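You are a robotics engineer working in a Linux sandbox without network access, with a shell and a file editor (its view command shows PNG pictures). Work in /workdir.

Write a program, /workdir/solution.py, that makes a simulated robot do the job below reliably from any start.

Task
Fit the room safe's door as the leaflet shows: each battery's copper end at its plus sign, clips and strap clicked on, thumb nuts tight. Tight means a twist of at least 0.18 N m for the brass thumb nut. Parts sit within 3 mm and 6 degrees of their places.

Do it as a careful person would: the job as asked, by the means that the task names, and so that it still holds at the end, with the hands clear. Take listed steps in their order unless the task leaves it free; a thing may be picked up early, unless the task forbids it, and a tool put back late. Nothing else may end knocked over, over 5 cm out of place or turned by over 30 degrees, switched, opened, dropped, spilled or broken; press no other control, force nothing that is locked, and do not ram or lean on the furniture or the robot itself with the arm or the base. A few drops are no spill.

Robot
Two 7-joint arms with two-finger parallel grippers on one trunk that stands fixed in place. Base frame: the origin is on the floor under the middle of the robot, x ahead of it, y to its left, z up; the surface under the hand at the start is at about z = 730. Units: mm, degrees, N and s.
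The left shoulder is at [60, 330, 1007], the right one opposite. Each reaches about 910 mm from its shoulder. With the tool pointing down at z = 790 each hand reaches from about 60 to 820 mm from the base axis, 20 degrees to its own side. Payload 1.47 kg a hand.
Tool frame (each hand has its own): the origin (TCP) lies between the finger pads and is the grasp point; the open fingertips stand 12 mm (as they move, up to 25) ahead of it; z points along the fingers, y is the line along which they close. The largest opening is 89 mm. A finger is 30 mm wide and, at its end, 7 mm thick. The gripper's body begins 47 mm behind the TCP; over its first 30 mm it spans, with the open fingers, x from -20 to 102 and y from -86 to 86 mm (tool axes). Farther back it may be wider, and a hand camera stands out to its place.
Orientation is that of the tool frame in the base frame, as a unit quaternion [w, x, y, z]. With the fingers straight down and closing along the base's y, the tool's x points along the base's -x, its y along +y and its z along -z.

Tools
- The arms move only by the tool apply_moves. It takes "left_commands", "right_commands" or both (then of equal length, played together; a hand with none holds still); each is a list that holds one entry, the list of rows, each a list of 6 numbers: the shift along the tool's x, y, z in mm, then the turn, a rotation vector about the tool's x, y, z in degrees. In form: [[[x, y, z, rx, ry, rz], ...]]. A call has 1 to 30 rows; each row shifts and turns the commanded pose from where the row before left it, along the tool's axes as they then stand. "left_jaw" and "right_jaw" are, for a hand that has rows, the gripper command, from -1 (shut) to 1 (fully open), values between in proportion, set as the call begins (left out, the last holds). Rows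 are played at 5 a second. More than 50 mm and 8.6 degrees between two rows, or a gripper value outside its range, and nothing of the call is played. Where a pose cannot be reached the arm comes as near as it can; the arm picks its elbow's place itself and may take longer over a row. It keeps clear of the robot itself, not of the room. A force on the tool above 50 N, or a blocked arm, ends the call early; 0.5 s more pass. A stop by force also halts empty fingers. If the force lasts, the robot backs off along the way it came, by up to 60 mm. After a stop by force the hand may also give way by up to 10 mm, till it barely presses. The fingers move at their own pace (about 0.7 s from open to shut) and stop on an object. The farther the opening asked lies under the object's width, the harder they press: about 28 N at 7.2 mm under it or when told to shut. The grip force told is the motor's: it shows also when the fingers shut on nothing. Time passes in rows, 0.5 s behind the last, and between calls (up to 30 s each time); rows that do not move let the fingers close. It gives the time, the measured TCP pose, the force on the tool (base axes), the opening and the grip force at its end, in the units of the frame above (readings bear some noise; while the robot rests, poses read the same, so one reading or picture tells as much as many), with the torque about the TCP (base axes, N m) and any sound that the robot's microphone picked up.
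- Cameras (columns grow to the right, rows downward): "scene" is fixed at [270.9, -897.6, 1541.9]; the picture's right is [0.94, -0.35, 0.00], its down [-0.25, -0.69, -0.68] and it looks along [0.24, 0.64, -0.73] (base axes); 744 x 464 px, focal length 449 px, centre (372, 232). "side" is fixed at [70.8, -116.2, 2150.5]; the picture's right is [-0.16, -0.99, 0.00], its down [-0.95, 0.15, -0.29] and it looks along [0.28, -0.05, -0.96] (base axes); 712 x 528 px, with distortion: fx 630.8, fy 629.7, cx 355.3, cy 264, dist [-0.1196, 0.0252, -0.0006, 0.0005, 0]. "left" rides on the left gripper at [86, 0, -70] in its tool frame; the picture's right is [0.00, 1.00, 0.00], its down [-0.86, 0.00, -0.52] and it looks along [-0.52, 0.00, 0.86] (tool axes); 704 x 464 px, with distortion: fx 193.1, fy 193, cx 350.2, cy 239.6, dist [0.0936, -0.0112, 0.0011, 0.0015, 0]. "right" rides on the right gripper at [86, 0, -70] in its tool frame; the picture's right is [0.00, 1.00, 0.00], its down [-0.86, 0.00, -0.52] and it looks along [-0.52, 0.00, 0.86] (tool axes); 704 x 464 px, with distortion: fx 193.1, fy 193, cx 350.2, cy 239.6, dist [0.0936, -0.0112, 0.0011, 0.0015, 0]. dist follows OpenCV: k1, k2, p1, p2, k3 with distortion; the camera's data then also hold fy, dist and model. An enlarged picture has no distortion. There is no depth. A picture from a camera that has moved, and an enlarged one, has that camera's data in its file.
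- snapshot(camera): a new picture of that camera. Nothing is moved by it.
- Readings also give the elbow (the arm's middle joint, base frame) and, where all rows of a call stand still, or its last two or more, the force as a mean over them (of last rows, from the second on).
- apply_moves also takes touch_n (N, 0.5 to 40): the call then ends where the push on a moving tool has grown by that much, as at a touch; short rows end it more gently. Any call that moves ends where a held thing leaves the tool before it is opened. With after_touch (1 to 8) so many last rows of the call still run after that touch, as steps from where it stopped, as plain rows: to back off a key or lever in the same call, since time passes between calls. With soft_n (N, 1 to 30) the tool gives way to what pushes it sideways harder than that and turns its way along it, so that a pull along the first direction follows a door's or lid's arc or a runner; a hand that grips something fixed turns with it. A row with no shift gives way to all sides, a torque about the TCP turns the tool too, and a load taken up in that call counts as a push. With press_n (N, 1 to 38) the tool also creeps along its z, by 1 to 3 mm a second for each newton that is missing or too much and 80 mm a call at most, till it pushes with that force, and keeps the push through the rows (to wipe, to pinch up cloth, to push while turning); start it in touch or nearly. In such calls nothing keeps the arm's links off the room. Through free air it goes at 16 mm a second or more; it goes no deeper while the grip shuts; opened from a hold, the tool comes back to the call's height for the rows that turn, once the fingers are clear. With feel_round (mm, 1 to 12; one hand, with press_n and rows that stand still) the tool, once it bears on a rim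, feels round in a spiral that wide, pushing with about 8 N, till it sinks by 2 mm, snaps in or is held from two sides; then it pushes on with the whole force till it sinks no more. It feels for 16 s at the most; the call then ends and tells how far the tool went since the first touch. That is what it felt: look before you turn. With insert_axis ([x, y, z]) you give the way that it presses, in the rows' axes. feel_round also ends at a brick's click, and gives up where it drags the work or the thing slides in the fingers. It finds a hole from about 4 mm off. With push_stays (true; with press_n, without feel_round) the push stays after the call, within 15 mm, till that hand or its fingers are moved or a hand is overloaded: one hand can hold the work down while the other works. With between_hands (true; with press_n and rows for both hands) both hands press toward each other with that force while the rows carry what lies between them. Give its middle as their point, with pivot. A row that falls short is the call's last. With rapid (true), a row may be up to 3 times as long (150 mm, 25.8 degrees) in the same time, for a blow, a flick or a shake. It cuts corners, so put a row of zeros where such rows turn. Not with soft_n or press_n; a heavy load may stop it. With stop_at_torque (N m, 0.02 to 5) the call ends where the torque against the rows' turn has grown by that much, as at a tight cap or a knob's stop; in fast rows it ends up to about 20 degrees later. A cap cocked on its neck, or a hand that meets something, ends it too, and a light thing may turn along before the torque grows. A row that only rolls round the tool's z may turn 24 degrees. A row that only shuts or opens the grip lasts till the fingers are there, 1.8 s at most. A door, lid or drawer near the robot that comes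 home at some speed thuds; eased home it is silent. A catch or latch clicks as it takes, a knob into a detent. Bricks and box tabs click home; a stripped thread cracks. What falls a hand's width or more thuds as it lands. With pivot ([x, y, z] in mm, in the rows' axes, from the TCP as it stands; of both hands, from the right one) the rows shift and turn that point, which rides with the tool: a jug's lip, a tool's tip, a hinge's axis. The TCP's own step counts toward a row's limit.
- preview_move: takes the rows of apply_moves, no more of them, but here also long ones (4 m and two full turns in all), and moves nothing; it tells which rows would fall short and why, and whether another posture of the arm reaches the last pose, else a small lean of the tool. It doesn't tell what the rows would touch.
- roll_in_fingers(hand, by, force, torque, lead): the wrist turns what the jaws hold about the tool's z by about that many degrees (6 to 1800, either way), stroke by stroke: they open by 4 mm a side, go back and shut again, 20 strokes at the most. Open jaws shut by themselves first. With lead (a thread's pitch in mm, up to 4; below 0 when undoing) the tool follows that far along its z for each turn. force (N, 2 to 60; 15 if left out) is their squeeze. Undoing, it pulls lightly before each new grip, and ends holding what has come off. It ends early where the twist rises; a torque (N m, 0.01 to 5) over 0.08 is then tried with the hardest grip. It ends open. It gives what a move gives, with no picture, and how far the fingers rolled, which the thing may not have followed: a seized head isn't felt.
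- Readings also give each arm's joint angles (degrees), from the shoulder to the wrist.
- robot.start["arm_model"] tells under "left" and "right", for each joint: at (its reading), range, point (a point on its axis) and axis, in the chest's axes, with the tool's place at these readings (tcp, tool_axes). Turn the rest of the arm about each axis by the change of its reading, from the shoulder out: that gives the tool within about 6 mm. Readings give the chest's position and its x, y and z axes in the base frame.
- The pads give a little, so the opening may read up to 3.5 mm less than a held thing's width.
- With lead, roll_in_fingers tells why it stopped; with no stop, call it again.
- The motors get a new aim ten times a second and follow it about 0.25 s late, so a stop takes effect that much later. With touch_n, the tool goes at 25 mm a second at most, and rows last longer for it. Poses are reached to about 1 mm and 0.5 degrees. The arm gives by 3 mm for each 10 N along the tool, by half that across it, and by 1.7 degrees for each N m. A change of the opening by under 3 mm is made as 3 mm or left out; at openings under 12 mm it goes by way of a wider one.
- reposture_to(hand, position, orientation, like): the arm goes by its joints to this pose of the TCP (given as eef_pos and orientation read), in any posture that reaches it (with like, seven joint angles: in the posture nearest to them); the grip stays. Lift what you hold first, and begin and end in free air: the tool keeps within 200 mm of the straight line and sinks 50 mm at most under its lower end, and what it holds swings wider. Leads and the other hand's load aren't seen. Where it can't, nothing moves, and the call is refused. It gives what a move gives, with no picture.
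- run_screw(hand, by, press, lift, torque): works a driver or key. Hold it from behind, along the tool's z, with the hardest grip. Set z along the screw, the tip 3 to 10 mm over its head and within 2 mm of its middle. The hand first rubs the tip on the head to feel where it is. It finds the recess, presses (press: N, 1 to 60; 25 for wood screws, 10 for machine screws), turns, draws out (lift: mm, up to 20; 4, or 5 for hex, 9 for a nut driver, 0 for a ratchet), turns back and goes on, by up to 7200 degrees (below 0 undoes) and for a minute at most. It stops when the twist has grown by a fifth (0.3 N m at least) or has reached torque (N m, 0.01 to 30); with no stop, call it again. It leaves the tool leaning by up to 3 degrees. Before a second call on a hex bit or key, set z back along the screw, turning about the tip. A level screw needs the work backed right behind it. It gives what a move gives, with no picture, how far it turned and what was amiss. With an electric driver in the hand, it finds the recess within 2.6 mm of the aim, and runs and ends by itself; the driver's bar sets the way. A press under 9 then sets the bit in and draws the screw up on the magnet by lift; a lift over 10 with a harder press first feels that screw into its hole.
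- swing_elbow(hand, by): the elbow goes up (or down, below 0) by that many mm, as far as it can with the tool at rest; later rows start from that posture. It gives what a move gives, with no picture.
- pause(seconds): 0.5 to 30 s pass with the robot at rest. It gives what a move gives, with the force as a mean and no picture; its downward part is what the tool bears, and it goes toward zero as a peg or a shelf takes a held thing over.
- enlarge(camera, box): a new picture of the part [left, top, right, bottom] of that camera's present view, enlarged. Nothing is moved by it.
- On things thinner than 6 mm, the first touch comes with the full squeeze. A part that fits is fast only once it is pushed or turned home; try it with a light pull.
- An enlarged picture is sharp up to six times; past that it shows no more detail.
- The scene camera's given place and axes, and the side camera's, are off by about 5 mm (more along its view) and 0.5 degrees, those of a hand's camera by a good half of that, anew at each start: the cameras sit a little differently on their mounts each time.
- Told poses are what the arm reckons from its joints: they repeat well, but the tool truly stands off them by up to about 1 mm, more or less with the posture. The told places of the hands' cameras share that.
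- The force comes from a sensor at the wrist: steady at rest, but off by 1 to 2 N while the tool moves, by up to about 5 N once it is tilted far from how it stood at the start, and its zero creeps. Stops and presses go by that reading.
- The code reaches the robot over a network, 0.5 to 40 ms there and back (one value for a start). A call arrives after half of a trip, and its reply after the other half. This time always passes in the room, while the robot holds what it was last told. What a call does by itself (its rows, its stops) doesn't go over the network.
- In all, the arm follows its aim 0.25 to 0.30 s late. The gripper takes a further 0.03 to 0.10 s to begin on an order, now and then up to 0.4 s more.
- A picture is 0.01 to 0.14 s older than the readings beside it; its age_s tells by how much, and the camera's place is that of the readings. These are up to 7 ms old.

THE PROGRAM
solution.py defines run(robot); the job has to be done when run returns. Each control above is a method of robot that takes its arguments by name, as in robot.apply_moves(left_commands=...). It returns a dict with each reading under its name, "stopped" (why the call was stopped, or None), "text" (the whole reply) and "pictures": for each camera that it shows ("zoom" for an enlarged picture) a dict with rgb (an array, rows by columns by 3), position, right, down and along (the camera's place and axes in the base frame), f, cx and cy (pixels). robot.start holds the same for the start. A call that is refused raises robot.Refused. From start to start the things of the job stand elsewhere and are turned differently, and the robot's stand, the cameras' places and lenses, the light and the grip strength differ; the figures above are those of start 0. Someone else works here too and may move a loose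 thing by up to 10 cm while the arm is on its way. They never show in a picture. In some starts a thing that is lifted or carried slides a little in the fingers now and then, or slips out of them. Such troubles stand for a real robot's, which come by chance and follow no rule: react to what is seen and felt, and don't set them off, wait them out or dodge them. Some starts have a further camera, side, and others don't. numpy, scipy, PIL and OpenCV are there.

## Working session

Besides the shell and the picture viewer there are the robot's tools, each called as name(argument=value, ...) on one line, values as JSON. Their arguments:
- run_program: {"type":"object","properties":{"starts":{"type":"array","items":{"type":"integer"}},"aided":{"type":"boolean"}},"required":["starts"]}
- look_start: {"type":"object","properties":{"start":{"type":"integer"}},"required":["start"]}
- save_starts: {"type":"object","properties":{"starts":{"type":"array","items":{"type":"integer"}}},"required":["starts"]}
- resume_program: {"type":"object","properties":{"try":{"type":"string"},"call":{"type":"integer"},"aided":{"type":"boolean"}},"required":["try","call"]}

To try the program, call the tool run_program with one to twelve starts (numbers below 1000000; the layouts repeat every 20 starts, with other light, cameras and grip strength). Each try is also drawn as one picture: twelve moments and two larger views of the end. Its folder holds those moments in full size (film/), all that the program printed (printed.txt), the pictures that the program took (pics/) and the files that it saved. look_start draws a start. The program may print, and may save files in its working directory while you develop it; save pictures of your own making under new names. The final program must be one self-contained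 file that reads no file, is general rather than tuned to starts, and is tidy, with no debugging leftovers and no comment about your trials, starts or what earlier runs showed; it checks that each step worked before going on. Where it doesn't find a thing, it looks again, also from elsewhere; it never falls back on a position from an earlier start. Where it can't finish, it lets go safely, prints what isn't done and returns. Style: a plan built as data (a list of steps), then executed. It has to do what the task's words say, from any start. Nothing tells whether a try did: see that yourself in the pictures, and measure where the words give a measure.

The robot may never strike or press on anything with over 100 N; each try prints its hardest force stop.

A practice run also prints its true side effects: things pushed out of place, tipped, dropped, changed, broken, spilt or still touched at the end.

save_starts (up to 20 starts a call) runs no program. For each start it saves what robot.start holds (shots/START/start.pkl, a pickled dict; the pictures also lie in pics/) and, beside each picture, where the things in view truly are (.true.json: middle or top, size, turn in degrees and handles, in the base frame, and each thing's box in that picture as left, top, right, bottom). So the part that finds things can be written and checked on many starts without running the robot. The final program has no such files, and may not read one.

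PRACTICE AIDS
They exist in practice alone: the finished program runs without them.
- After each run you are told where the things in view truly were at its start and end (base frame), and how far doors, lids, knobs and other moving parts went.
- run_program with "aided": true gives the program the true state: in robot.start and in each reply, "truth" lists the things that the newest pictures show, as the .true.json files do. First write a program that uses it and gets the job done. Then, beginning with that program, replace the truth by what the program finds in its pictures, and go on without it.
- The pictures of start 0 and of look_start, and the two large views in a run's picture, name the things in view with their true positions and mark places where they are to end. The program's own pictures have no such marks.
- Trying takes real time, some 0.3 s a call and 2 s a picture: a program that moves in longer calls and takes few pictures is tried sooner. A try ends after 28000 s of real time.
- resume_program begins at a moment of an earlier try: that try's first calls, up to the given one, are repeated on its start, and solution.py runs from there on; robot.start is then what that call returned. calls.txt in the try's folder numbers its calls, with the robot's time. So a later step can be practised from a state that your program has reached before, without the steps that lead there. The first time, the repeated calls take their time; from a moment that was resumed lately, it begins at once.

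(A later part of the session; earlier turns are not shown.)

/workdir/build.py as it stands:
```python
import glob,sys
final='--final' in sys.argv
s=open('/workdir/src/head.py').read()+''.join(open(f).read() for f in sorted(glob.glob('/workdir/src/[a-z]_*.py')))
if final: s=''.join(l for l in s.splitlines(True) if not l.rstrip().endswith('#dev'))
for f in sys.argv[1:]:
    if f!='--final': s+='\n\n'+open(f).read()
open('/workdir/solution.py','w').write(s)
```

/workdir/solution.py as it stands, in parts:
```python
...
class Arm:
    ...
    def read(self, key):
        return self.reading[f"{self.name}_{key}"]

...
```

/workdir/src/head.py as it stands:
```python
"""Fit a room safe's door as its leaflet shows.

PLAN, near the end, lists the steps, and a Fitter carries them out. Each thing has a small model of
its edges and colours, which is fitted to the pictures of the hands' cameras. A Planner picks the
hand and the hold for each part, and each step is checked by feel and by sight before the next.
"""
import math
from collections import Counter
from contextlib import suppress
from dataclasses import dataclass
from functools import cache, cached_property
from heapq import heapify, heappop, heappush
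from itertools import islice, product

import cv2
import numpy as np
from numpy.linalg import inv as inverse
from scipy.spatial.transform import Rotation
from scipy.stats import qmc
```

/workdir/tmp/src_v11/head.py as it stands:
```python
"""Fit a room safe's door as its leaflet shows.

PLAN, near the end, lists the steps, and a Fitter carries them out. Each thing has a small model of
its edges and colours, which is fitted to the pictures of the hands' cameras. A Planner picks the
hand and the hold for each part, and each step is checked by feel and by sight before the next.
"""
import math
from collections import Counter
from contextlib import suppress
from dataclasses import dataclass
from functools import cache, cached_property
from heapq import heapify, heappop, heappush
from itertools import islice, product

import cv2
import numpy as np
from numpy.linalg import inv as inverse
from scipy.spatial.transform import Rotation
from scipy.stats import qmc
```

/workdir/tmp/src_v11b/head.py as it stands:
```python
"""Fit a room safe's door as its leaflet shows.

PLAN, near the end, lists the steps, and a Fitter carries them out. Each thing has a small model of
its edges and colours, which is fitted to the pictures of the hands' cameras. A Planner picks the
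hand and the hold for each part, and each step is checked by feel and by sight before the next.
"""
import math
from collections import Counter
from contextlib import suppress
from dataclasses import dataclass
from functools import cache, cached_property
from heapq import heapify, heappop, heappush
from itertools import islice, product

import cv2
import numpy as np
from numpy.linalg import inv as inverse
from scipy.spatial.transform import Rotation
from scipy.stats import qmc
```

```bash
cd /workdir && python build.py x_dev.py && cat x_dev.py && python -c "import ast;ast.parse(open('solution.py').read())"
```

```text
import pickle, traceback, time
LOG=[]; NPIC=[0]
np.set_printoptions(precision=2,suppress=True,linewidth=200,legacy='1.25')
import builtins
def print(*w,end='\n'):
    with open('notes.txt','a') as f: builtins.print(*w,end=end,file=f)
    if len(w)==1 and isinstance(w[0],str) and w[0].startswith(('Not done','The safe','Traceback')): builtins.print(*w)
def note(*w): print(*w)
def record(tag,pictures,kind,frame,radius=0):
    B=FITTER[0].bench
    LOG.append(dict(tag=tag,n=pictures[0].n,ns=[p.n for p in pictures],kind=kind.name,frame=frame.copy(),radius=radius,things=[(t.kind.name,t.frame.copy()) for t in B.fixtures()+B.loose],fitted=[(s.name,t.frame.copy()) for s,t in B.fitted.items()]))
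    pickle.dump(LOG,open('log.pkl','wb'))
def keep(p,data,self):
    NPIC[0]+=1; p.n=NPIC[0]; p.w=self.read('width')
    d={k:v for k,v in data.items() if k!='rgb'}; d.update(mount=self.mount,width=p.w,hand=self.name,aim=self.aim,table=p.table,jpg=cv2.imencode('.png',data['rgb'])[1]); pickle.dump(d,open(f'p{p.n}.pkl','wb'))
    print('  [p%d]'%p.n,end='')
FITTER=[]
_init=Fitter.__init__
def init(self,*a): _init(self,*a); FITTER[:]=[self]
Fitter.__init__=init
_run=run
def run(robot):
    try: _run(robot)
    except Exception: print(traceback.format_exc())
    import resource; print('MEM',resource.getrusage(resource.RUSAGE_SELF).ru_maxrss//1024,'MB cpu',round(time.process_time()))
```

run_program(starts=[88,89,90,91,92,93])

```text
start 88: the program ran to its end; ended at 811 s after 362 calls; force stops 0; side effects: none; picture: runs/033_start88/film.png
truly, at the start (base frame, mm): safe door middle [390.0, -336.0, 750.0], turned 15.0 degrees; locking bar middle [341.0, -769.0, 745.0], turned -59.0 degrees; locking bar middle [266.0, -562.0, 745.0], turned -88.0 degrees; yoke middle [415.0, -579.0, 738.0], turned 86.0 degrees; large gear middle [322.0, -47.0, 738.0], turned -70.0 degrees; small gear middle [305.0, -140.0, 738.0], turned 180.0 degrees; worm motor middle [341.0, 71.0, 740.0], turned 103.0 degrees; circuit board middle [469.0, 129.0, 739.0], turned 28.0 degrees; key barrel middle [571.0, 133.0, 743.0], turned 21.0 degrees; double-a battery middle [424.0, -47.0, 743.0], turned -90.0 degrees; double-a battery middle [418.0, -132.0, 737.0], turned -97.0 degrees; double-a battery middle [563.0, -129.0, 737.0], turned 67.0 degrees; double-a battery middle [501.0, -123.0, 737.0], turned 14.0 degrees; gear bridge middle [498.0, -748.0, 738.0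], turned -89.0 degrees; guide clip middle [239.0, -790.0, 737.0], turned -67.0 degrees; guide clip middle [319.0, -654.0, 737.0], turned -133.0 degrees
truly, at the end (base frame, mm): safe door middle [390.0, -335.0, 750.0], turned 15.0 degrees; locking bar middle [493.0, -258.0, 754.0], turned 15.0 degrees; locking bar middle [518.0, -351.0, 754.0], turned 15.0 degrees; yoke middle [465.0, -316.0, 765.0], turned 15.0 degrees; large gear middle [413.0, -325.0, 745.0], turned -130.0 degrees; small gear middle [423.0, -361.0, 745.0], turned 158.0 degrees; worm motor middle [378.0, -304.0, 745.0], turned 15.0 degrees; circuit board middle [375.0, -391.0, 750.0], turned 15.0 degrees; key barrel middle [327.0, -278.0, 748.0], turned 12.0 degrees; double-a battery middle [291.0, -373.0, 744.0], turned 14.0 degrees; double-a battery middle [286.0, -352.0, 744.0], turned -165.0 degrees; double-a battery middle [298.0, -394.0, 744.0], turned -165.0 degrees; double-a battery middle [280.0, -331.0, 744.0], turned 15.0 degrees; gear bridge middle [414.0, -329.0, 765.0], turned -165.0 degrees; guide clip middle [502.0, -256.0, 755.0], turned 16.0 degrees; guide clip middle [527.0, -348.0, 755.0], turned 16.0 degrees
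The safe's door is fitted.

start 89: the program ran to its end; ended at 910 s after 400 calls; force stops 0; side effects: none; picture: runs/033_start89/film.png
truly, at the start (base frame, mm): safe door middle [487.0, -172.0, 750.0], turned -89.0 degrees; locking bar middle [360.0, -279.0, 745.0], turned 93.0 degrees; locking bar middle [471.0, -523.0, 745.0], turned 46.0 degrees; yoke middle [582.0, -547.0, 738.0], turned 174.0 degrees; large gear middle [636.0, -67.0, 738.0], turned -171.0 degrees; small gear middle [574.0, 276.0, 738.0], turned 32.0 degrees; worm motor middle [345.0, -40.0, 740.0], turned 105.0 degrees; circuit board middle [353.0, 61.0, 739.0], turned -10.0 degrees; key barrel middle [367.0, 272.0, 743.0], turned 142.0 degrees; double-a battery middle [481.0, 128.0, 737.0], turned 57.0 degrees; double-a battery middle [417.0, 150.0, 737.0], turned 117.0 degrees; double-a battery middle [684.0, 194.0, 737.0], turned 173.0 degrees; double-a battery middle [735.0, 175.0, 737.0], turned 87.0 degrees; gear bridge middle [759.0, -507.0, 738.0], turned 59.0 degrees; guide clip middle [504.0, -638.0, 737.0], turned 0.0 degrees; guide clip middle [336.0, -571.0, 737.0], turned -174.0 degrees
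truly, at the end (base frame, mm): safe door middle [487.0, -172.0, 750.0], turned -89.0 degrees; locking bar middle [537.0, -290.0, 754.0], turned -89.0 degrees; locking bar middle [441.0, -292.0, 754.0], turned -89.0 degrees; yoke middle [488.0, -249.0, 765.0], turned -89.0 degrees; large gear middle [492.0, -198.0, 745.0], turned 177.0 degrees; small gear middle [455.0, -198.0, 745.0], turned -20.0 degrees; worm motor middle [521.0, -168.0, 745.0], turned -89.0 degrees; circuit board middle [436.0, -145.0, 750.0], turned -89.0 degrees; key barrel middle [559.0, -125.0, 748.0], turned 113.0 degrees; double-a battery middle [519.0, -67.0, 744.0], turned -89.0 degrees; double-a battery middle [497.0, -68.0, 744.0], turned 91.0 degrees; double-a battery middle [475.0, -67.0, 744.0], turned -89.0 degrees; double-a battery middle [453.0, -68.0, 744.0], turned 91.0 degrees; gear bridge middle [487.0, -197.0, 765.0], turned 91.0 degrees; guide clip middle [537.0, -300.0, 755.0], turned 91.0 degrees; guide clip middle [441.0, -301.0, 755.0], turned -89.0 degrees
The safe's door is fitted.

start 90: the program ran to its end; ended at 892 s after 387 calls; force stops 0; side effects: none; picture: runs/033_start90/film.png
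truly, at the start (base frame, mm): safe door middle [518.0, -248.0, 750.0], turned -101.0 degrees; locking bar middle [412.0, -491.0, 745.0], turned 141.0 degrees; locking bar middle [348.0, -339.0, 745.0], turned -66.0 degrees; yoke middle [506.0, -654.0, 738.0], turned 44.0 degrees; large gear middle [397.0, 16.0, 738.0], turned 167.0 degrees; small gear middle [349.0, 164.0, 738.0], turned 62.0 degrees; worm motor middle [339.0, -210.0, 740.0], turned 153.0 degrees; circuit board middle [482.0, 156.0, 739.0], turned 102.0 degrees; key barrel middle [592.0, -43.0, 743.0], turned -92.0 degrees; double-a battery middle [524.0, 53.0, 743.0], turned -90.0 degrees; double-a battery middle [557.0, 53.0, 743.0], turned -90.0 degrees; double-a battery middle [727.0, 135.0, 737.0], turned -15.0 degrees; double-a battery middle [662.0, -30.0, 737.0], turned -114.0 degrees; gear bridge middle [714.0, -587.0, 738.0], turned -28.0 degrees; guide clip middle [350.0, -630.0, 737.0], turned 72.0 degrees; guide clip middle [416.0, -702.0, 737.0], turned -129.0 degrees
truly, at the end (base frame, mm): safe door middle [517.0, -248.0, 750.0], turned -101.0 degrees; locking bar middle [542.0, -374.0, 754.0], turned -101.0 degrees; locking bar middle [448.0, -356.0, 754.0], turned -101.0 degrees; yoke middle [503.0, -324.0, 765.0], turned 79.0 degrees; large gear middle [516.0, -274.0, 745.0], turned 152.0 degrees; small gear middle [480.0, -267.0, 745.0], turned 16.0 degrees; worm motor middle [552.0, -251.0, 745.0], turned -101.0 degrees; circuit board middle [474.0, -211.0, 750.0], turned -101.0 degrees; key barrel middle [597.0, -216.0, 748.0], turned -104.0 degrees; double-a battery middle [527.0, -143.0, 744.0], turned -101.0 degrees; double-a battery middle [570.0, -152.0, 744.0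], turned -101.0 degrees; double-a battery middle [506.0, -140.0, 744.0], turned 79.0 degrees; double-a battery middle [549.0, -148.0, 744.0], turned 79.0 degrees; gear bridge middle [513.0, -274.0, 765.0], turned -101.0 degrees; guide clip middle [540.0, -384.0, 755.0], turned -101.0 degrees; guide clip middle [445.0, -365.0, 755.0], turned 79.0 degrees
The safe's door is fitted.

start 91: the program ran to its end; ended at 485 s after 283 calls; force stops 0; side effects: safe small gear is still touched; picture: runs/033_start91/film.png
truly, at the start (base frame, mm): safe door middle [353.0, -357.0, 750.0], turned -97.0 degrees; locking bar middle [293.0, -593.0, 745.0], turned 54.0 degrees; locking bar middle [509.0, -481.0, 745.0], turned 105.0 degrees; yoke middle [413.0, -607.0, 738.0], turned 104.0 degrees; large gear middle [334.0, -96.0, 738.0], turned 1.0 degrees; small gear middle [493.0, 111.0, 738.0], turned -82.0 degrees; worm motor middle [582.0, 88.0, 740.0], turned -43.0 degrees; circuit board middle [433.0, -138.0, 739.0], turned 167.0 degrees; key barrel middle [278.0, -80.0, 743.0], turned 131.0 degrees; double-a battery middle [408.0, -43.0, 743.0], turned -87.0 degrees; double-a battery middle [441.0, -42.0, 743.0], turned -87.0 degrees; double-a battery middle [563.0, 8.0, 737.0], turned 127.0 degrees; double-a battery middle [510.0, -142.0, 737.0], turned -2.0 degrees; gear bridge middle [386.0, -744.0, 738.0], turned 119.0 degrees; guide clip middle [246.0, -765.0, 737.0], turned -78.0 degrees; guide clip middle [264.0, -706.0, 737.0], turned 97.0 degrees
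truly, at the end (base frame, mm): safe door middle [353.0, -357.0, 750.0], turned -97.0 degrees; locking bar middle [387.0, -482.0, 754.0], turned -97.0 degrees; locking bar middle [292.0, -469.0, 754.0], turned -97.0 degrees; yoke middle [345.0, -434.0, 765.0], turned 83.0 degrees; large gear middle [334.0, -96.0, 738.0], turned 1.0 degrees; small gear middle [405.0, 231.0, 899.0], turned -81.0 degrees; worm motor middle [387.0, -357.0, 745.0], turned -97.0 degrees; circuit board middle [433.0, -138.0, 739.0], turned 167.0 degrees; key barrel middle [430.0, -319.0, 748.0], turned 33.0 degrees; double-a battery middle [408.0, -43.0, 743.0], turned -87.0 degrees; double-a battery middle [441.0, -42.0, 743.0], turned -87.0 degrees; double-a battery middle [563.0, 8.0, 737.0], turned 127.0 degrees; double-a battery middle [510.0, -142.0, 737.0], turned -2.0 degrees; gear bridge middle [386.0, -744.0, 738.0], turned 119.0 degrees; guide clip middle [386.0, -490.0, 755.0], turned -97.0 degrees; guide clip middle [291.0, -479.0, 755.0], turned 83.0 degrees
Not done: small gear, large gear, circuit board, battery 1, battery 2, battery 3, battery 4, battery strap, gear bridge, first thumb nut, second thumb nut

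start 92: the program ran to its end; ended at 1046 s after 442 calls; force stops 0; side effects: none; picture: runs/033_start92/film.png
truly, at the start (base frame, mm): safe door middle [469.0, -237.0, 750.0], turned -92.0 degrees; locking bar middle [342.0, -386.0, 745.0], turned 93.0 degrees; locking bar middle [467.0, -449.0, 745.0], turned -155.0 degrees; yoke middle [558.0, -520.0, 738.0], turned -83.0 degrees; large gear middle [540.0, 199.0, 738.0], turned -122.0 degrees; small gear middle [369.0, -17.0, 738.0], turned -30.0 degrees; worm motor middle [383.0, 192.0, 740.0], turned -147.0 degrees; circuit board middle [483.0, 90.0, 739.0], turned -87.0 degrees; key barrel middle [341.0, 72.0, 743.0], turned 32.0 degrees; double-a battery middle [548.0, 29.0, 743.0], turned -90.0 degrees; double-a battery middle [581.0, 29.0, 743.0], turned -90.0 degrees; double-a battery middle [648.0, -136.0, 737.0], turned 65.0 degrees; double-a battery middle [652.0, -52.0, 737.0], turned -172.0 degrees; gear bridge middle [537.0, -675.0, 738.0], turned 2.0 degrees; guide clip middle [336.0, -561.0, 737.0], turned 68.0 degrees; guide clip middle [475.0, -668.0, 737.0], turned 174.0 degrees
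truly, at the end (base frame, mm): safe door middle [469.0, -237.0, 750.0], turned -92.0 degrees; locking bar middle [417.0, -355.0, 754.0], turned -92.0 degrees; locking bar middle [513.0, -357.0, 754.0], turned -92.0 degrees; yoke middle [467.0, -315.0, 765.0], turned -92.0 degrees; large gear middle [472.0, -263.0, 745.0], turned -173.0 degrees; small gear middle [435.0, -261.0, 745.0], turned -47.0 degrees; worm motor middle [503.0, -234.0, 745.0], turned -92.0 degrees; circuit board middle [420.0, -208.0, 750.0], turned -92.0 degrees; key barrel middle [542.0, -193.0, 748.0], turned 0.0 degrees; double-a battery middle [461.0, -133.0, 744.0], turned -92.0 degrees; double-a battery middle [483.0, -132.0, 744.0], turned 89.0 degrees; double-a battery middle [438.0, -132.0, 744.0], turned 88.0 degrees; double-a battery middle [505.0, -134.0, 744.0], turned -92.0 degrees; gear bridge middle [469.0, -263.0, 765.0], turned 88.0 degrees; guide clip middle [417.0, -364.0, 756.0], turned 89.0 degrees; guide clip middle [513.0, -367.0, 755.0], turned 88.0 degrees
The safe's door is fitted.

start 93: the program ran to its end; ended at 893 s after 415 calls; force stops 0; side effects: none; picture: runs/033_start93/film.png
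truly, at the start (base frame, mm): safe door middle [508.0, -244.0, 750.0], turned -170.0 degrees; locking bar middle [365.0, -443.0, 745.0], turned 49.0 degrees; locking bar middle [418.0, -661.0, 745.0], turned 40.0 degrees; yoke middle [599.0, -609.0, 738.0], turned 135.0 degrees; large gear middle [414.0, 59.0, 738.0], turned 102.0 degrees; small gear middle [409.0, 222.0, 738.0], turned 128.0 degrees; worm motor middle [492.0, -43.0, 740.0], turned -103.0 degrees; circuit board middle [476.0, 151.0, 739.0], turned -4.0 degrees; key barrel middle [416.0, 138.0, 743.0], turned -163.0 degrees; double-a battery middle [583.0, -75.0, 737.0], turned 89.0 degrees; double-a battery middle [526.0, 59.0, 743.0], turned -88.0 degrees; double-a battery middle [716.0, 45.0, 737.0], turned -31.0 degrees; double-a battery middle [697.0, 102.0, 737.0], turned 176.0 degrees; gear bridge middle [509.0, -500.0, 738.0], turned 77.0 degrees; guide clip middle [339.0, -644.0, 737.0], turned 157.0 degrees; guide clip middle [360.0, -571.0, 737.0], turned -94.0 degrees
truly, at the end (base frame, mm): safe door middle [508.0, -244.0, 750.0], turned -170.0 degrees; locking bar middle [383.0, -218.0, 754.0], turned -170.0 degrees; locking bar middle [400.0, -312.0, 754.0], turned -170.0 degrees; yoke middle [433.0, -258.0, 765.0], turned -170.0 degrees; large gear middle [484.0, -252.0, 745.0], turned 44.0 degrees; small gear middle [477.0, -216.0, 745.0], turned 91.0 degrees; worm motor middle [518.0, -276.0, 745.0], turned -170.0 degrees; circuit board middle [528.0, -190.0, 750.0], turned -170.0 degrees; key barrel middle [567.0, -306.0, 748.0], turned 153.0 degrees; double-a battery middle [617.0, -258.0, 744.0], turned -170.0 degrees; double-a battery middle [612.0, -237.0, 744.0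], turned 10.0 degrees; double-a battery middle [606.0, -193.0, 744.0], turned 10.0 degrees; double-a battery middle [608.0, -215.0, 744.0], turned -170.0 degrees; gear bridge middle [483.0, -248.0, 765.0], turned -170.0 degrees; guide clip middle [390.0, -314.0, 755.0], turned -170.0 degrees; guide clip middle [373.0, -219.0, 755.0], turned 11.0 degrees
The safe's door is fitted.
```

```bash
cd /workdir; python rep.py 033; tail -40 runs/033_start91/notes.txt | cut -c1-600
```

```text
== runs/033_start88
   first locking bar 9.6    calib left 0.9923554336323459 [-2.77 -1.89  3.16] [-0.02  0.    0.02]
   first locking bar 9.6    calib left 0.981024342775345 [-2.61 -1.91  2.92] [-0.04  0.    0.04]
   first locking bar 9.6    calib right 0.9710875490132501 [-1.93  1.71  0.02] [0.03 0.   0.05]
   first locking bar 9.6    calib right 0.9733506904309058 [-1.72  1.67 -0.23] [ 0.   -0.    0.04]
   first locking bar 9.6    door 0.84 [ 0.92  2.88 -0.38] [-0.    0.01  0.03] 729.74
   second locking bar 80.3  see locking bar 0.76 [-6.6   0.03 -0.03] [-0.02  0.   -0.02]
   yoke 153.2               down [-0.28 -0.24 12.78] [0.0, 0.2, -0.9]
   yoke 153.2               again1 [-0.15  0.22  0.18] [0.1, 0.1, 0.0]
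   key barrel 172.7         see key barrel 0.83 [-0.01  6.55  0.23] [-0.   -0.03 -6.  ]
   battery 3 301.3          load 0.43 0.87 0.87 1 [ 0.02 -0.01 -1.68] [-0.    0.    0.19] 50.5
   battery 4 319.2          load 0.56 0.88 0.9 1 [-0.03  0.1  -1.49] [ 0.01 -0.    0.3 ] 49.9
   battery strap 338.9      load 0.59 0.76 0.82 1 [ 0.03 -0.28  1.25] [ 0.07 -0.   -0.24] 18.0
   battery strap 338.9      down [0.38 0.1  5.82] [0.0, 0.1, -0.1]
   battery strap 338.9      again0 [ 0.58 -0.1   0.72] [-0.5, 0.9, 1.5]
   battery strap 338.9      pull True [-0.4 -0.7  0. ] [0.3, 0.2, 0.4]
   gear bridge 371.1        down [-0.2   0.02 14.07] [-0.3, 0.3, -1.4]
   gear bridge 371.1        again1 [0.44 0.18 0.37] [-0.1, 0.3, -1.3]
   first thumb nut 390.6    first thumb nut: the right arm didn't get there (stopped in row 6 (right hand): the held thing left the tool; the commanded pose is now the measured one)
   first thumb nut 398.4    identify thumb nut [(0.85, array([ 459., -545.,  737.]), 0), (0.76, array([ 459., -545.,  737.]), 180), (0.59, array([ 459., -545.,  740.]), 176)]
   first thumb nut 398.4    identify thumb nut [(0.75, array([ 458., -544.,  737.]), 0), (0.52, array([ 458., -544.,  737.]), 180), (0.39, array([ 458., -544.,  740.]), 175)]
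   first thumb nut 398.4    pull True [0. 0. 0.] [-0.1, 0.2, 0.0]
   first thumb nut 398.4    seated 0.81 [ 1.43 -0.38  0.53] [-0.58 -0.19  0.05]
   first thumb nut 398.4    seated 0.43 [-0.02 -0.21  0.23] [ 0.11 -0.12  0.51]
   first thumb nut 398.4    seated 0.49 [-0.24 -0.29  0.04] [ 0.   -0.14  0.39]
   first thumb nut 398.4    seated 0.68 [-0.29  1.5   0.41] [-0.38 -1.29  0.17]
   first thumb nut 398.4    seated 0.63 [0.31 0.45 1.44] [-0.12 -0.    0.78]
   second thumb nut 619.8   pull True [0. 0. 0.] [0.0, 0.4, 0.1]
   second thumb nut 619.8   seated 0.41 [ 0.01 -0.19  0.25] [ 0.14 -0.07  0.66]
   second thumb nut 619.8   seated 0.5 [-0.21 -0.3   0.13] [-0.06 -0.23  0.4 ]
   second thumb nut 619.8   seated 0.67 [-0.2   1.46  0.33] [-0.36 -1.27  0.03]
   second thumb nut 619.8   seated 0.62 [0.19 0.45 1.43] [-0.11 -0.24  0.6 ]
   second thumb nut 619.8   The safe's door is fitted.
   second thumb nut 619.8   MEM 270 MB cpu 88
== runs/033_start89
   first locking bar 9.4    calib left 0.9567184595500722 [1.78 0.6  1.36] [-0.06  0.   -0.02]
   first locking bar 9.4    calib left 0.9498034503530055 [1.8  0.62 1.41] [-0.06 -0.    0.  ]
   first locking bar 9.4    calib right 0.9323964533122148 [ 1.02 -1.43  2.89] [ 0.11  0.   -0.06]
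   first locking bar 9.4    calib right 0.9336190083768313 [ 0.97 -1.43  2.95] [ 0.15  0.   -0.11]
   motor 202.2              grip 24 14 14.4 0.1 [0.1, -0.1, 0.1] [-4.2, 15.5, 44.5, 143.3, -24.2, 27.4, 136.6] [0.69 0.47 0.21] [349.51 -57.67 761.89]
   motor 202.2              motor: the fingers didn't close on the motor
   motor 216.3              identify motor [(0.08, array([370.,  50., 776.]), 81), (0.08, array([435., -80., 781.]), 88), (0.08, array([370.,  48., 773.]), 82)]
   motor 216.3              identify motor [(0.57, array([ 348., -133.,  741.]), 0), (0.23, array([ 347., -133.,  740.]), 7), (0.22, array([ 348., -134.,  737.]), 6)]
   motor 216.3              seated 0.71 [-0.45  0.03  1.57] [ 0.33 -0.07  0.18]
   first thumb nut 550.0    pull True [0. 0. 0.] [0.5, -0.2, -0.2]
   second thumb nut 723.1   pull True [0.  0.1 0. ] [0.1, -0.4, -0.7]
   second thumb nut 723.1   seated 0.5 [-0.9  -0.29 -0.63] [-0.07 -0.26 -0.6 ]
   second thumb nut 723.1   seated 0.71 [-0.47 -0.    1.6 ] [ 0.31 -0.06  0.18]
   second thumb nut 723.1   seated 0.61 [-1.17 -0.8  -2.27] [-0.53  0.28 -0.22]
   second thumb nut 723.1   seated 0.21 [-0.06  0.19  0.2 ] [ 0.34 -0.25 -1.48]
   second thumb nut 723.1   seated 0.21 [ 0.23 -0.06 -0.03] [0.12 0.24 0.63]
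   second thumb nut 723.1   seated 0.43 [-0.18  0.12  0.26] [ 0.04 -0.21 -0.22]
   second thumb nut 723.1   seated 0.64 [-0.89  0.3   2.56] [-0.07 -0.56  1.14]
   second thumb nut 723.1   seated 0.86 [-1.17  1.15 -1.76] [-0.3  -1.71  0.21]
   second thumb nut 723.1   seated 0.58 [-0.76  1.35  3.67] [-0.35 -0.28 -0.32]
   small gear 899.9         The safe's door is fitted.
   small gear 899.9         MEM 299 MB cpu 106
== runs/033_start90
   first locking bar 8.9    calib left 0.972299172597773 [-2.89  1.13  4.75] [ 0.03  0.   -0.05]
   first locking bar 8.9    calib left 0.9711953059216085 [-2.74  1.13  4.58] [ 0.06  0.   -0.06]
   first locking bar 8.9    calib right 0.9664417670053593 [ 5.9   2.76 -0.69] [ 0.04  0.   -0.06]
   first locking bar 8.9    calib right 0.9611261374146274 [ 5.99  2.79 -0.74] [ 0.07  0.   -0.07]
   first locking bar 8.9    down [ 0.25 -0.    2.19] [-0.2, 0.3, -1.8]
   yoke 156.2               seated 0.59 [ 0.16 -0.63  1.33] [-0.29  0.15 -0.24]
   large gear 227.4         see large gear 0.54 [-0.42  1.    0.15] [-0.    0.   -8.46]
   large gear 227.4         seated 0.5 [0.1  0.19 0.39] [-0.16  0.27  0.2 ]
   circuit board 245.8      circuit board: the right arm didn't get there (stopped in row 12 (right hand): the held thing left the tool; the commanded pose is now the measured one)
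   circuit board 257.2      identify circuit board [(0.79, array([489.,  -7., 739.]), 0), (0.61, array([489.,  -5., 741.]), 8), (0.54, array([490.,  -6., 744.]), 3)]
   circuit board 257.2      identify circuit board [(0.78, array([489.,  -7., 739.]), 0), (0.3, array([490.,  -7., 722.]), 180), (0.28, array([491.,  -8., 742.]), 6)]
   circuit board 257.2      seated 0.4 [-0.74  1.28 -0.17] [-0.55 -1.61  1.39]
   circuit board 257.2      seated 0.7 [-0.37 -0.07  1.34] [ 0.25 -0.11 -0.  ]
   circuit board 257.2      seated 0.5 [0.11 0.2  0.67] [-0.29 -0.19 -0.21]
   circuit board 257.2      seated 0.68 [-0.11  0.03 -1.57] [-0.5   0.81  0.  ]
   circuit board 257.2      seated 0.43 [-0.08  0.19  0.43] [-0.25  0.22 -0.4 ]
   circuit board 257.2      seated 0.51 [-0.33 -0.3   0.11] [-0.13 -0.5   0.29]
   battery 1 339.1          battery 1: the right arm didn't get there (stopped in row 5 (right hand): the held thing left the tool; the commanded pose is now the measured one)
   battery 1 353.0          identify battery [(0.74, array([572., -10., 736.]), 0), (0.52, array([573.,  -7., 741.]), 1), (0.39, array([574.,  -4., 745.]), 2)]
   battery 1 353.0          identify battery [(0.8, array([573., -10., 738.]), 0), (0.42, array([573.,  -6., 737.]), 0), (0.31, array([576.,  -4., 741.]), 1)]
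   battery 1 353.0          direct right 50 0 5 7.1 [ 571.36 -152.44  741.8 ] 0.0 pick 0.0 put 0.0
   battery 1 353.0          seated 0.41 [-0.82  1.11 -0.11] [-0.08 -1.47  1.8 ]
   battery 1 353.0          seated 0.69 [-0.4  -0.06  1.4 ] [ 0.43 -0.13 -0.03]
   battery 1 353.0          seated 0.49 [0.03 0.06 0.65] [-0.47  0.21 -0.68]
   battery 1 353.0          seated 0.43 [-0.11  0.13  0.38] [-0.24  0.31 -0.4 ]
   battery 1 353.0          seated 0.5 [-0.27 -0.33  0.08] [-0.17 -0.53  0.3 ]
   first thumb nut 537.0    pull True [0. 0. 0.] [-0.3, -0.6, -0.2]
   second thumb nut 702.4   pull True [0. 0. 0.] [-0.1, 0.3, -0.1]
   second thumb nut 702.4   seated 0.39 [-0.51  0.51  0.22] [-0.19 -1.42  0.07]
   second thumb nut 702.4   seated 0.0 [ 0. -0.  0.] [ 0. -0.  0.]
   second thumb nut 702.4   seated 0.71 [-0.33 -0.09  1.41] [ 0.36 -0.13  0.05]
   second thumb nut 702.4   seated 0.67 [-0.08  0.03 -1.4 ] [-0.4   0.85  0.  ]
   second thumb nut 702.4   seated 0.11 [-2.16  1.28  0.19] [-0.22 -0.54  0.24]
   second thumb nut 702.4   seated 0.25 [0.08 0.2  0.04] [ 0.13 -0.07 -0.84]
   second thumb nut 702.4   seated 0.41 [-0.37 -0.34  0.2 ] [-0.02 -0.26 -0.04]
   second thumb nut 702.4   seated 0.6 [-0.59 -0.97  1.38] [ 0.27 -0.21 -0.29]
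   small gear 885.7         The safe's door is fitted.
   small gear 885.7         MEM 291 MB cpu 144
== runs/033_start91
   first locking bar 8.7    calib left 0.967888238850762 [1.62 0.26 1.65] [-0.03  0.    0.04]
   first locking bar 8.7    calib left 0.9847722646068128 [1.92 0.22 1.25] [-0.05  0.    0.05]
   first locking bar 8.7    calib right 0.9493033728178811 [-3.96 -1.37 -1.46] [ 0.06 -0.   -0.06]
   first locking bar 8.7    calib right 0.9402970514611572 [-3.7  -1.34 -1.87] [ 0.1   0.   -0.09]
   first locking bar 8.7    see locking bar 0.54 [-0.11 -0.06 -0.01] [-0.01  0.   -0.1 ]
   first locking bar 8.7    held 0.49 moved [ 0.23  0.2  -0.13] [-0.01 -0.02 -0.05]
   second locking bar 76.9  see locking bar 0.01 [ 0.23 -0.3  -0.  ] [ 0.   -0.    0.44]
   second locking bar 76.9  second locking bar: the locking bar isn't where it was
   second locking bar 82.6  identify locking bar [(0.55, array([ 564., -468.,  744.]), 0), (0.36, array([ 603., -445.,  758.]), 0), (0.32, array([ 603., -447.,  757.]), 4)]
   second locking bar 82.6  identify locking bar [(0.58, array([ 563., -467.,  745.]), 0), (0.25, array([ 563., -467.,  732.]), 180), (0.25, array([ 564., -467.,  734.]), 178)]
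   second locking bar 82.6  see locking bar 0.51 [ 0.09  0.31 -0.07] [-0.    0.    0.09]
   second locking bar 82.6  load 0.46 0.48 0.48 0 [-0. -0.  0.] [ 0.  0. -0.] 18.1
   second locking bar 82.6  load 0.41 0.44 0.42 0 [-0.  0. -0.] [0. 0. 0.] 18.1
   second locking bar 82.6  seated 0.71 [1.31 0.31 0.  ] [-0.32 -0.74  0.01]
   second locking bar 82.6  seated 0.57 [-0.8   1.37  0.06] [-0.24  0.1   1.44]
   key barrel 230.1         key barrel: the right arm didn't get there (stopped in row 8 (right hand): the held thing left the tool; the commanded pose is now the measured one)
   key barrel 239.9         identify key barrel [(0.74, array([ 339., -167.,  742.]), 0), (0.33, array([ 341., -169.,  742.]), 14), (0.28, array([ 343., -170.,  745.]), 21)]
   key barrel 239.9         identify key barrel [(0.76, array([ 340., -167.,  743.]), 0), (0.27, array([ 339., -169.,  742.]), 7), (0.2, array([ 338., -169.,  742.]), 15)]
   key barrel 239.9         seated 0.53 [ 0.3   1.18 -2.01] [-1.17 -0.23 -1.96]
   small gear 326.5         small gear: the right arm didn't get there (stopped in row 5 (right hand): the held thing left the tool; the commanded pose is now the measured one)
   small gear 337.4         identify small gear [(0.4, array([499., 126., 738.]), 180), (0.36, array([494., 131., 740.]), 90), (0.33, array([498., 124., 740.]), 130)]
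   small gear 337.4         identify small gear [(0.62, array([496., 126., 742.]), 90), (0.53, array([495., 132., 742.]), 90), (0.22, array([495., 128., 740.]), 130)]
   small gear 337.4         ferry left 25.6 70 14 77.7 [486.52  87.72 733.31] 15.0 pick 20.0 put 55.0
   small gear 337.4         unwind [98.8, 39.0, -44.7, 151.1, 42.3, -34.8, 24.6] [63.9, 113.1, 1211.0] [473.2, 88.2, 818.6]
   small gear 337.4         small gear: reposture_to was refused (it found no way there; nothing moved)
   small gear 412.4         unwind [43.7, 37.1, 14.1, 145.0, 56.7, -62.6, -4.5] [208.0, 171.1, 1210.1] [453.0, 87.3, 790.1]
   small gear 412.4         small gear: reposture_to was refused (it found no way there; nothing moved)
   small gear 421.5         unwind [44.2, 36.8, 13.5, 145.3, 56.7, -62.3, -4.4] [207.0, 169.8, 1211.1] [452.8, 88.2, 790.5]
   small gear 421.5         small gear: reposture_to was refused (it found no way there; nothing moved)
   small gear 430.5         unwind [42.7, 36.8, 14.9, 145.3, 56.3, -62.6, -4.7] [210.0, 174.2, 1211.0] [452.8, 87.4, 791.0]
   small gear 430.5         small gear: reposture_to was refused (it found no way there; nothing moved)
   small gear 439.4         unwind [43.9, 36.6, 13.6, 145.6, 56.1, -62.2, -4.1] [206.7, 172.0, 1212.0] [452.4, 88.7, 790.1]
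   small gear 439.4         small gear: reposture_to was refused (it found no way there; nothing moved)
   small gear 448.3         unwind [43.7, 36.8, 13.9, 145.2, 56.6, -62.3, -4.4] [208.1, 170.9, 1211.0] [453.0, 88.3, 790.3]
   small gear 448.3         small gear: reposture_to was refused (it found no way there; nothing moved)
   small gear 457.2         load 0.28 0.38 0.3 0 [0. 0. 0.] [ 0.  0. -0.] 23.2
   small gear 457.2         unwind [43.5, 37.1, 14.2, 144.8, 57.2, -62.3, -4.7] [208.9, 171.0, 1210.0] [453.3, 89.2, 788.8]
   small gear 457.2         small gear: reposture_to was refused (it found no way there; nothing moved)
   small gear 466.8         load 0.3 0.38 0.33 0 [0. 0. 0.] [ 0. -0. -0.] 23.2
   small gear 466.8         unwind [44.2, 36.9, 13.7, 144.9, 57.2, -62.0, -4.7] [206.9, 170.1, 1211.0] [452.8, 87.5, 790.2]
   small gear 466.8         small gear: reposture_to was refused (it found no way there; nothing moved)
   small gear 466.8         load 0.32 0.39 0.3 0 [ 0. -0.  0.] [ 0. -0. -0.] 23.2
   small gear 466.8         unwind [43.5, 36.8, 14.2, 145.2, 56.7, -62.4, -4.2] [208.0, 171.9, 1211.1] [452.8, 88.0, 790.7]
   small gear 466.8         The left hand isn't parked: reposture_to was refused (it found no way there; nothing moved)
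   small gear 466.8         Not done: small gear, large gear, circuit board, battery 1, battery 2, battery 3, battery 4, battery strap, gear bridge, first thumb nut, second thumb nut
   small gear 466.8         MEM 264 MB cpu 192
== runs/033_start92
   first locking bar 8.5    calib left 0.9746872440857044 [-2.07  0.47 -0.26] [-0.01 -0.    0.  ]
   first locking bar 8.5    calib left 0.9706045272595744 [-1.77  0.47 -0.68] [-0.02 -0.    0.01]
   first locking bar 8.5    calib right 0.9309834497049451 [-2.74 -0.25  4.56] [ 0.09  0.   -0.03]
   first locking bar 8.5    calib right 0.9505152093164574 [-2.52 -0.27  4.26] [ 0.12  0.01 -0.09]
   first locking bar 8.5    first locking bar: the right arm didn't get there (stopped in row 4 (right hand): the held thing left the tool; the commanded pose is now the measured one)
   first locking bar 67.7   identify locking bar [(0.7, array([ 457., -430.,  740.]), 90), (0.64, array([ 460., -436.,  746.]), 0), (0.53, array([ 463., -442.,  741.]), 90)]
   first locking bar 67.7   identify locking bar [(0.63, array([ 458., -430.,  739.]), 90), (0.3, array([ 460., -435.,  745.]), 0), (0.24, array([ 458., -430.,  741.]), 74)]
   first locking bar 67.7   ferry right 0 90 0.0 -2.7 [ 467.21 -452.02  729.83] 0.0 pick 0.0 put 90.0
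   first locking bar 67.7   rolled [ 11.88 -25.97  -0.8 ] [0.0, -1.0, 3.0]
   first locking bar 67.7   identify locking bar [(0.71, array([ 467., -451.,  746.]), 0), (0.54, array([ 465., -446.,  740.]), 90), (0.41, array([ 470., -457.,  740.]), 90)]
   first locking bar 67.7   identify locking bar [(0.71, array([ 468., -450.,  745.]), 0), (0.24, array([ 468., -451.,  733.]), 179), (0.21, array([ 468., -451.,  746.]), 0)]
   second locking bar 217.8 load 0.4 0.41 0.41 0 [-0.  0.  0.] [ 0. -0.  0.] 18.0
   motor 329.4              load 0.48 0.6 0.62 1 [ 0.1  -0.04  0.78] [-0.  0. -0.] 23.9
   battery 3 461.6          down [ 0.41 -0.18  4.33] [-0.2, 0.4, -0.4]
   battery 3 461.6          again0 [-0.19 -0.28  0.33] [0.2, 0.2, -0.2]
   battery strap 505.8      load 0.61 0.73 0.74 1 [-0.02  0.24  0.87] [-0.02  0.   -0.03] 18.0
   battery strap 505.8      seated 0.83 [0.02 0.13 1.41] [-0.35 -0.05 -0.26]
   gear bridge 542.5        seated 0.69 [-0.07 -1.48  1.26] [-0.18 -0.13 -0.02]
   first thumb nut 568.9    first thumb nut: the right arm didn't get there (stopped in row 5 (right hand): the held thing left the tool; the commanded pose is now the measured one)
   first thumb nut 577.1    identify thumb nut [(0.91, array([ 626., -571.,  737.]), 0), (0.88, array([ 625., -572.,  737.]), 180), (0.45, array([ 626., -571.,  741.]), 176)]
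   first thumb nut 577.1    identify thumb nut [(0.76, array([ 626., -571.,  737.]), 0), (0.54, array([ 626., -571.,  737.]), 180), (0.43, array([ 626., -571.,  740.]), 178)]
   first thumb nut 577.1    first thumb nut: the right arm didn't get there (stopped in row 5 (right hand): the held thing left the tool; the commanded pose is now the measured one)
   first thumb nut 622.7    identify thumb nut [(0.88, array([ 621., -546.,  738.]), 0), (0.85, array([ 620., -547.,  737.]), 180), (0.41, array([ 621., -546.,  741.]), 179)]
   first thumb nut 622.7    identify thumb nut [(0.73, array([ 621., -545.,  737.]), 0), (0.52, array([ 620., -546.,  737.]), 180), (0.44, array([ 621., -545.,  740.]), 177)]
   first thumb nut 622.7    pull True [0. 0. 0.] [-0.2, 0.5, -1.1]
   first thumb nut 622.7    seated 0.49 [ 1.    2.23 -0.97] [-0.66 -1.87 -3.31]
   first thumb nut 622.7    seated 0.72 [-0.48  0.16  1.47] [ 0.29 -0.18  0.4 ]
   first thumb nut 622.7    seated 0.74 [-0.17  0.03 -1.42] [-0.29  0.76  0.  ]
   first thumb nut 622.7    seated 0.29 [0.07 0.27 0.39] [ 0.27 -0.02 -1.98]
   first thumb nut 622.7    seated 0.28 [-0.18  0.06 -0.26] [-0.07  0.1  -2.42]
   first thumb nut 622.7    seated 0.4 [-0.25  0.1   0.37] [-0.07 -0.01 -0.06]
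   first thumb nut 622.7    seated 0.39 [0.57 0.21 0.31] [-0.23  0.27  0.19]
   first thumb nut 622.7    seated 0.65 [0.52 0.62 2.06] [-0.15  0.56  0.11]
   first thumb nut 622.7    seated 0.58 [-0.22  1.83  2.62] [-0.48 -0.33 -0.27]
   first thumb nut 622.7    seated 0.64 [-0.43  1.72 -0.92] [-0.44 -0.91  1.12]
   second thumb nut 852.7   pull True [0.  0.1 0.1] [-0.8, -0.2, -0.3]
   second thumb nut 852.7   seated 0.39 [0.7  0.17 0.2 ] [-0.12 -0.73  0.1 ]
   second thumb nut 852.7   seated 0.0 [0. 0. 0.] [-0.  0.  0.]
   second thumb nut 852.7   seated 0.66 [0.57 0.63 2.11] [-0.16  0.45 -0.03]
   second thumb nut 852.7   seated 0.49 [ 0.63 -0.38  0.63] [ 0.09  0.23 -2.11]
   second thumb nut 852.7   seated 0.63 [-0.18  1.77  2.54] [-0.46 -0.23 -0.2 ]
   second thumb nut 852.7   seated 0.69 [-0.37  1.58 -0.99] [-0.4  -0.74  0.38]
   second thumb nut 852.7   seated 0.35 [0.13 0.33 0.25] [ 0.19 -0.09 -1.52]
   second thumb nut 852.7   seated 0.21 [-1.69  1.43  0.29] [-0.25 -0.31  2.81]
   second thumb nut 852.7   seated 0.4 [-0.15  0.02  0.36] [-0.12 -0.02 -0.14]
   small gear 1035.9        seated 0.07 [-0.08 -0.03  0.  ] [ 0.02 -0.08 -0.03]
   small gear 1035.9        The safe's door is fitted.
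   small gear 1035.9        MEM 272 MB cpu 204
== runs/033_start93
   first locking bar 9.1    calib left 0.9924283392289106 [ 0.72 -0.11 -1.86] [-0.02  0.    0.03]
   first locking bar 9.1    calib left 0.9914146121810467 [ 0.85 -0.13 -2.03] [-0.04  0.    0.04]
   first locking bar 9.1    calib right 0.9746619207017564 [ 1.24 -2.04  0.73] [ 0.02  0.   -0.  ]
   first locking bar 9.1    calib right 0.980239742491619 [ 1.37 -2.05  0.57] [ 0.02  0.01 -0.01]
   first locking bar 9.1    see locking bar 0.1 [-0.53 -2.24 -0.  ] [-0.   -0.    0.02]
   first locking bar 9.1    first locking bar: the locking bar isn't where it was
   first locking bar 63.2   identify locking bar [(0.65, array([ 463., -605.,  744.]), 0), (0.38, array([ 467., -610.,  738.]), 90), (0.33, array([ 459., -601.,  737.]), 90)]
   first locking bar 63.2   identify locking bar [(0.65, array([ 464., -604.,  745.]), 0), (0.27, array([ 463., -603.,  732.]), 178), (0.25, array([ 463., -603.,  732.]), 177)]
   first locking bar 63.2   down [-0.13  0.27  6.2 ] [-0.2, 0.2, -2.0]
   first locking bar 63.2   again0 [-0.53  0.27 -0.4 ] [0.1, 0.3, -1.8]
   motor 227.6              down [-0.57 -0.06  3.1 ] [-1.3, 0.1, 0.5]
   motor 227.6              again0 [-0.87  0.24 -0.4 ] [-2.5, 0.9, 1.1]
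   battery 2 320.7          down [ 1.01 -0.61  4.8 ] [-0.1, 0.4, 0.6]
   battery 2 320.7          again0 [0.71 0.29 4.8 ] [-2.4, -0.6, 8.5]
   battery 2 320.7          again1 [-0.41  0.05  0.  ] [0.6, 0.2, -0.3]
   battery 3 343.2          ferry left 50 0 14 21.6 [579.08 -26.69 730.  ] 0.0 pick 0.0 put 0.0
   battery 3 343.2          down [ 0.82 -0.09  4.56] [0.1, -0.1, 0.5]
   battery 3 343.2          again0 [0.42 0.11 4.26] [-1.0, -0.4, 7.0]
   battery 3 343.2          again1 [-0.6   0.07 -0.74] [0.0, 0.7, 0.9]
   battery 4 397.4          ferry right 14 20 14 67.4 [599.15 -66.72 730.  ] 0.0 pick 20.0 put 20.0
   battery 4 397.4          see battery 0.91 [-1.21 -8.3   0.17] [-0.    0.   -0.62]
   battery strap 435.4      ferry left 18 0 14 16.1 [439.15 133.38 730.  ] 0.0 pick 0.0 put 0.0
   battery strap 435.4      load 0.69 0.85 0.9 1 [-0.08 -0.28  0.72] [0.16 0.   0.32] 18.0
   first thumb nut 512.9    pull True [0. 0. 0.] [0.1, 0.4, 0.2]
   second thumb nut 685.1   down [0.3  0.37 3.23] [0.3, -0.2, 0.0]
   second thumb nut 685.1   again0 [ 0.4  -0.13  2.23] [0.4, 0.0, 0.0]
   second thumb nut 685.1   again1 [ 0.09  0.63 -0.37] [0.6, -0.1, 0.7]
   second thumb nut 685.1   pull False [-0.2 -0.1  5.2] [0.5, 0.3, 0.0]
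   second thumb nut 685.1   again1 [-0.41  0.63 -1.17] [-3.8, 0.3, 7.7]
   second thumb nut 685.1   pull True [-0.31  0.73  2.93] [0.3, 0.8, 0.0]
   second thumb nut 685.1   pull True [0. 0. 0.] [0.0, 0.7, -0.1]
   second thumb nut 685.1   seated 0.0 [0. 0. 0.] [0. 0. 0.]
   second thumb nut 685.1   seated 0.3 [0.18 0.15 0.37] [ 0.25  0.13 -0.46]
   second thumb nut 685.1   seated 0.96 [ 0.27 -0.14  1.33] [ 0.19  0.84 -0.05]
   small gear 882.5         The safe's door is fitted.
   small gear 882.5         MEM 267 MB cpu 79
  [p68]  [p69]  [p70]  identify small gear [(0.62, array([496., 126., 742.]), 90), (0.53, array([495., 132., 742.]), 90), (0.22, array([495., 128., 740.]), 130)]
 ferry left 25.6 70 14 77.7 [486.52  87.72 733.31] 15.0 pick 20.0 put 55.0
  [p71]  see small gear 0.61 [ 0.16 -0.33  0.53] [-1.64  0.04  2.06]
  grip 25.6 14 23.7 22.2 [-0.1, 0.1, 0.5] [15.2, 31.3, 18.9, 111.7, -32.1, 55.3, -26.2] [-0.41  0.09 -0.13] [496.91 113.41 760.73]
  [p72]  held 0.62 moved [ 0.12  0.32 -0.47] [-0.06 -0.21  0.74]
  unwind [98.8, 39.0, -44.7, 151.1, 42.3, -34.8, 24.6] [63.9, 113.1, 1211.0] [473.2, 88.2, 818.6]
small gear: reposture_to was refused (it found no way there; nothing moved)
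STEP small gear 412.4
  [p73]  load 0.64 0.64 0.68 0 [0. 0. 0.] [0. 0. 0.] 23.7
  unwind [43.7, 37.1, 14.1, 145.0, 56.7, -62.6, -4.5] [208.0, 171.1, 1210.1] [453.0, 87.3, 790.1]
small gear: reposture_to was refused (it found no way there; nothing moved)
STEP small gear 421.5
  [p74]  load 0.63 0.65 0.68 0 [0. 0. 0.] [-0.  0. -0.] 23.7
  unwind [44.2, 36.8, 13.5, 145.3, 56.7, -62.3, -4.4] [207.0, 169.8, 1211.1] [452.8, 88.2, 790.5]
small gear: reposture_to was refused (it found no way there; nothing moved)
STEP small gear 430.5
  [p75]  load 0.62 0.66 0.69 0 [-0.  0. -0.] [-0. -0. -0.] 23.7
  unwind [42.7, 36.8, 14.9, 145.3, 56.3, -62.6, -4.7] [210.0, 174.2, 1211.0] [452.8, 87.4, 791.0]
small gear: reposture_to was refused (it found no way there; nothing moved)
STEP small gear 439.4
  [p76]  load 0.57 0.64 0.69 0 [ 0. -0.  0.] [-0. -0. -0.] 23.7
  unwind [43.9, 36.6, 13.6, 145.6, 56.1, -62.2, -4.1] [206.7, 172.0, 1212.0] [452.4, 88.7, 790.1]
small gear: reposture_to was refused (it found no way there; nothing moved)
STEP small gear 448.3
  [p77]  load 0.49 0.6 0.67 0 [0. 0. 0.] [-0. -0. -0.] 23.7
  unwind [43.7, 36.8, 13.9, 145.2, 56.6, -62.3, -4.4] [208.1, 170.9, 1211.0] [453.0, 88.3, 790.3]
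small gear: reposture_to was refused (it found no way there; nothing moved)
STEP small gear 457.2
  [p78]  load 0.28 0.38 0.3 0 [0. 0. 0.] [ 0.  0. -0.] 23.2
  unwind [43.5, 37.1, 14.2, 144.8, 57.2, -62.3, -4.7] [208.9, 171.0, 1210.0] [453.3, 89.2, 788.8]
small gear: reposture_to was refused (it found no way there; nothing moved)
STEP small gear 466.8
  [p79]  load 0.3 0.38 0.33 0 [0. 0. 0.] [ 0. -0. -0.] 23.2
  unwind [44.2, 36.9, 13.7, 144.9, 57.2, -62.0, -4.7] [206.9, 170.1, 1211.0] [452.8, 87.5, 790.2]
small gear: reposture_to was refused (it found no way there; nothing moved)
  [p80]  load 0.32 0.39 0.3 0 [ 0. -0.  0.] [ 0. -0. -0.] 23.2
  unwind [43.5, 36.8, 14.2, 145.2, 56.7, -62.4, -4.2] [208.0, 171.9, 1211.1] [452.8, 88.0, 790.7]
The left hand isn't parked: reposture_to was refused (it found no way there; nothing moved)
Not done: small gear, large gear, circuit board, battery 1, battery 2, battery 3, battery 4, battery strap, gear bridge, first thumb nut, second thumb nut
MEM 264 MB cpu 192
```

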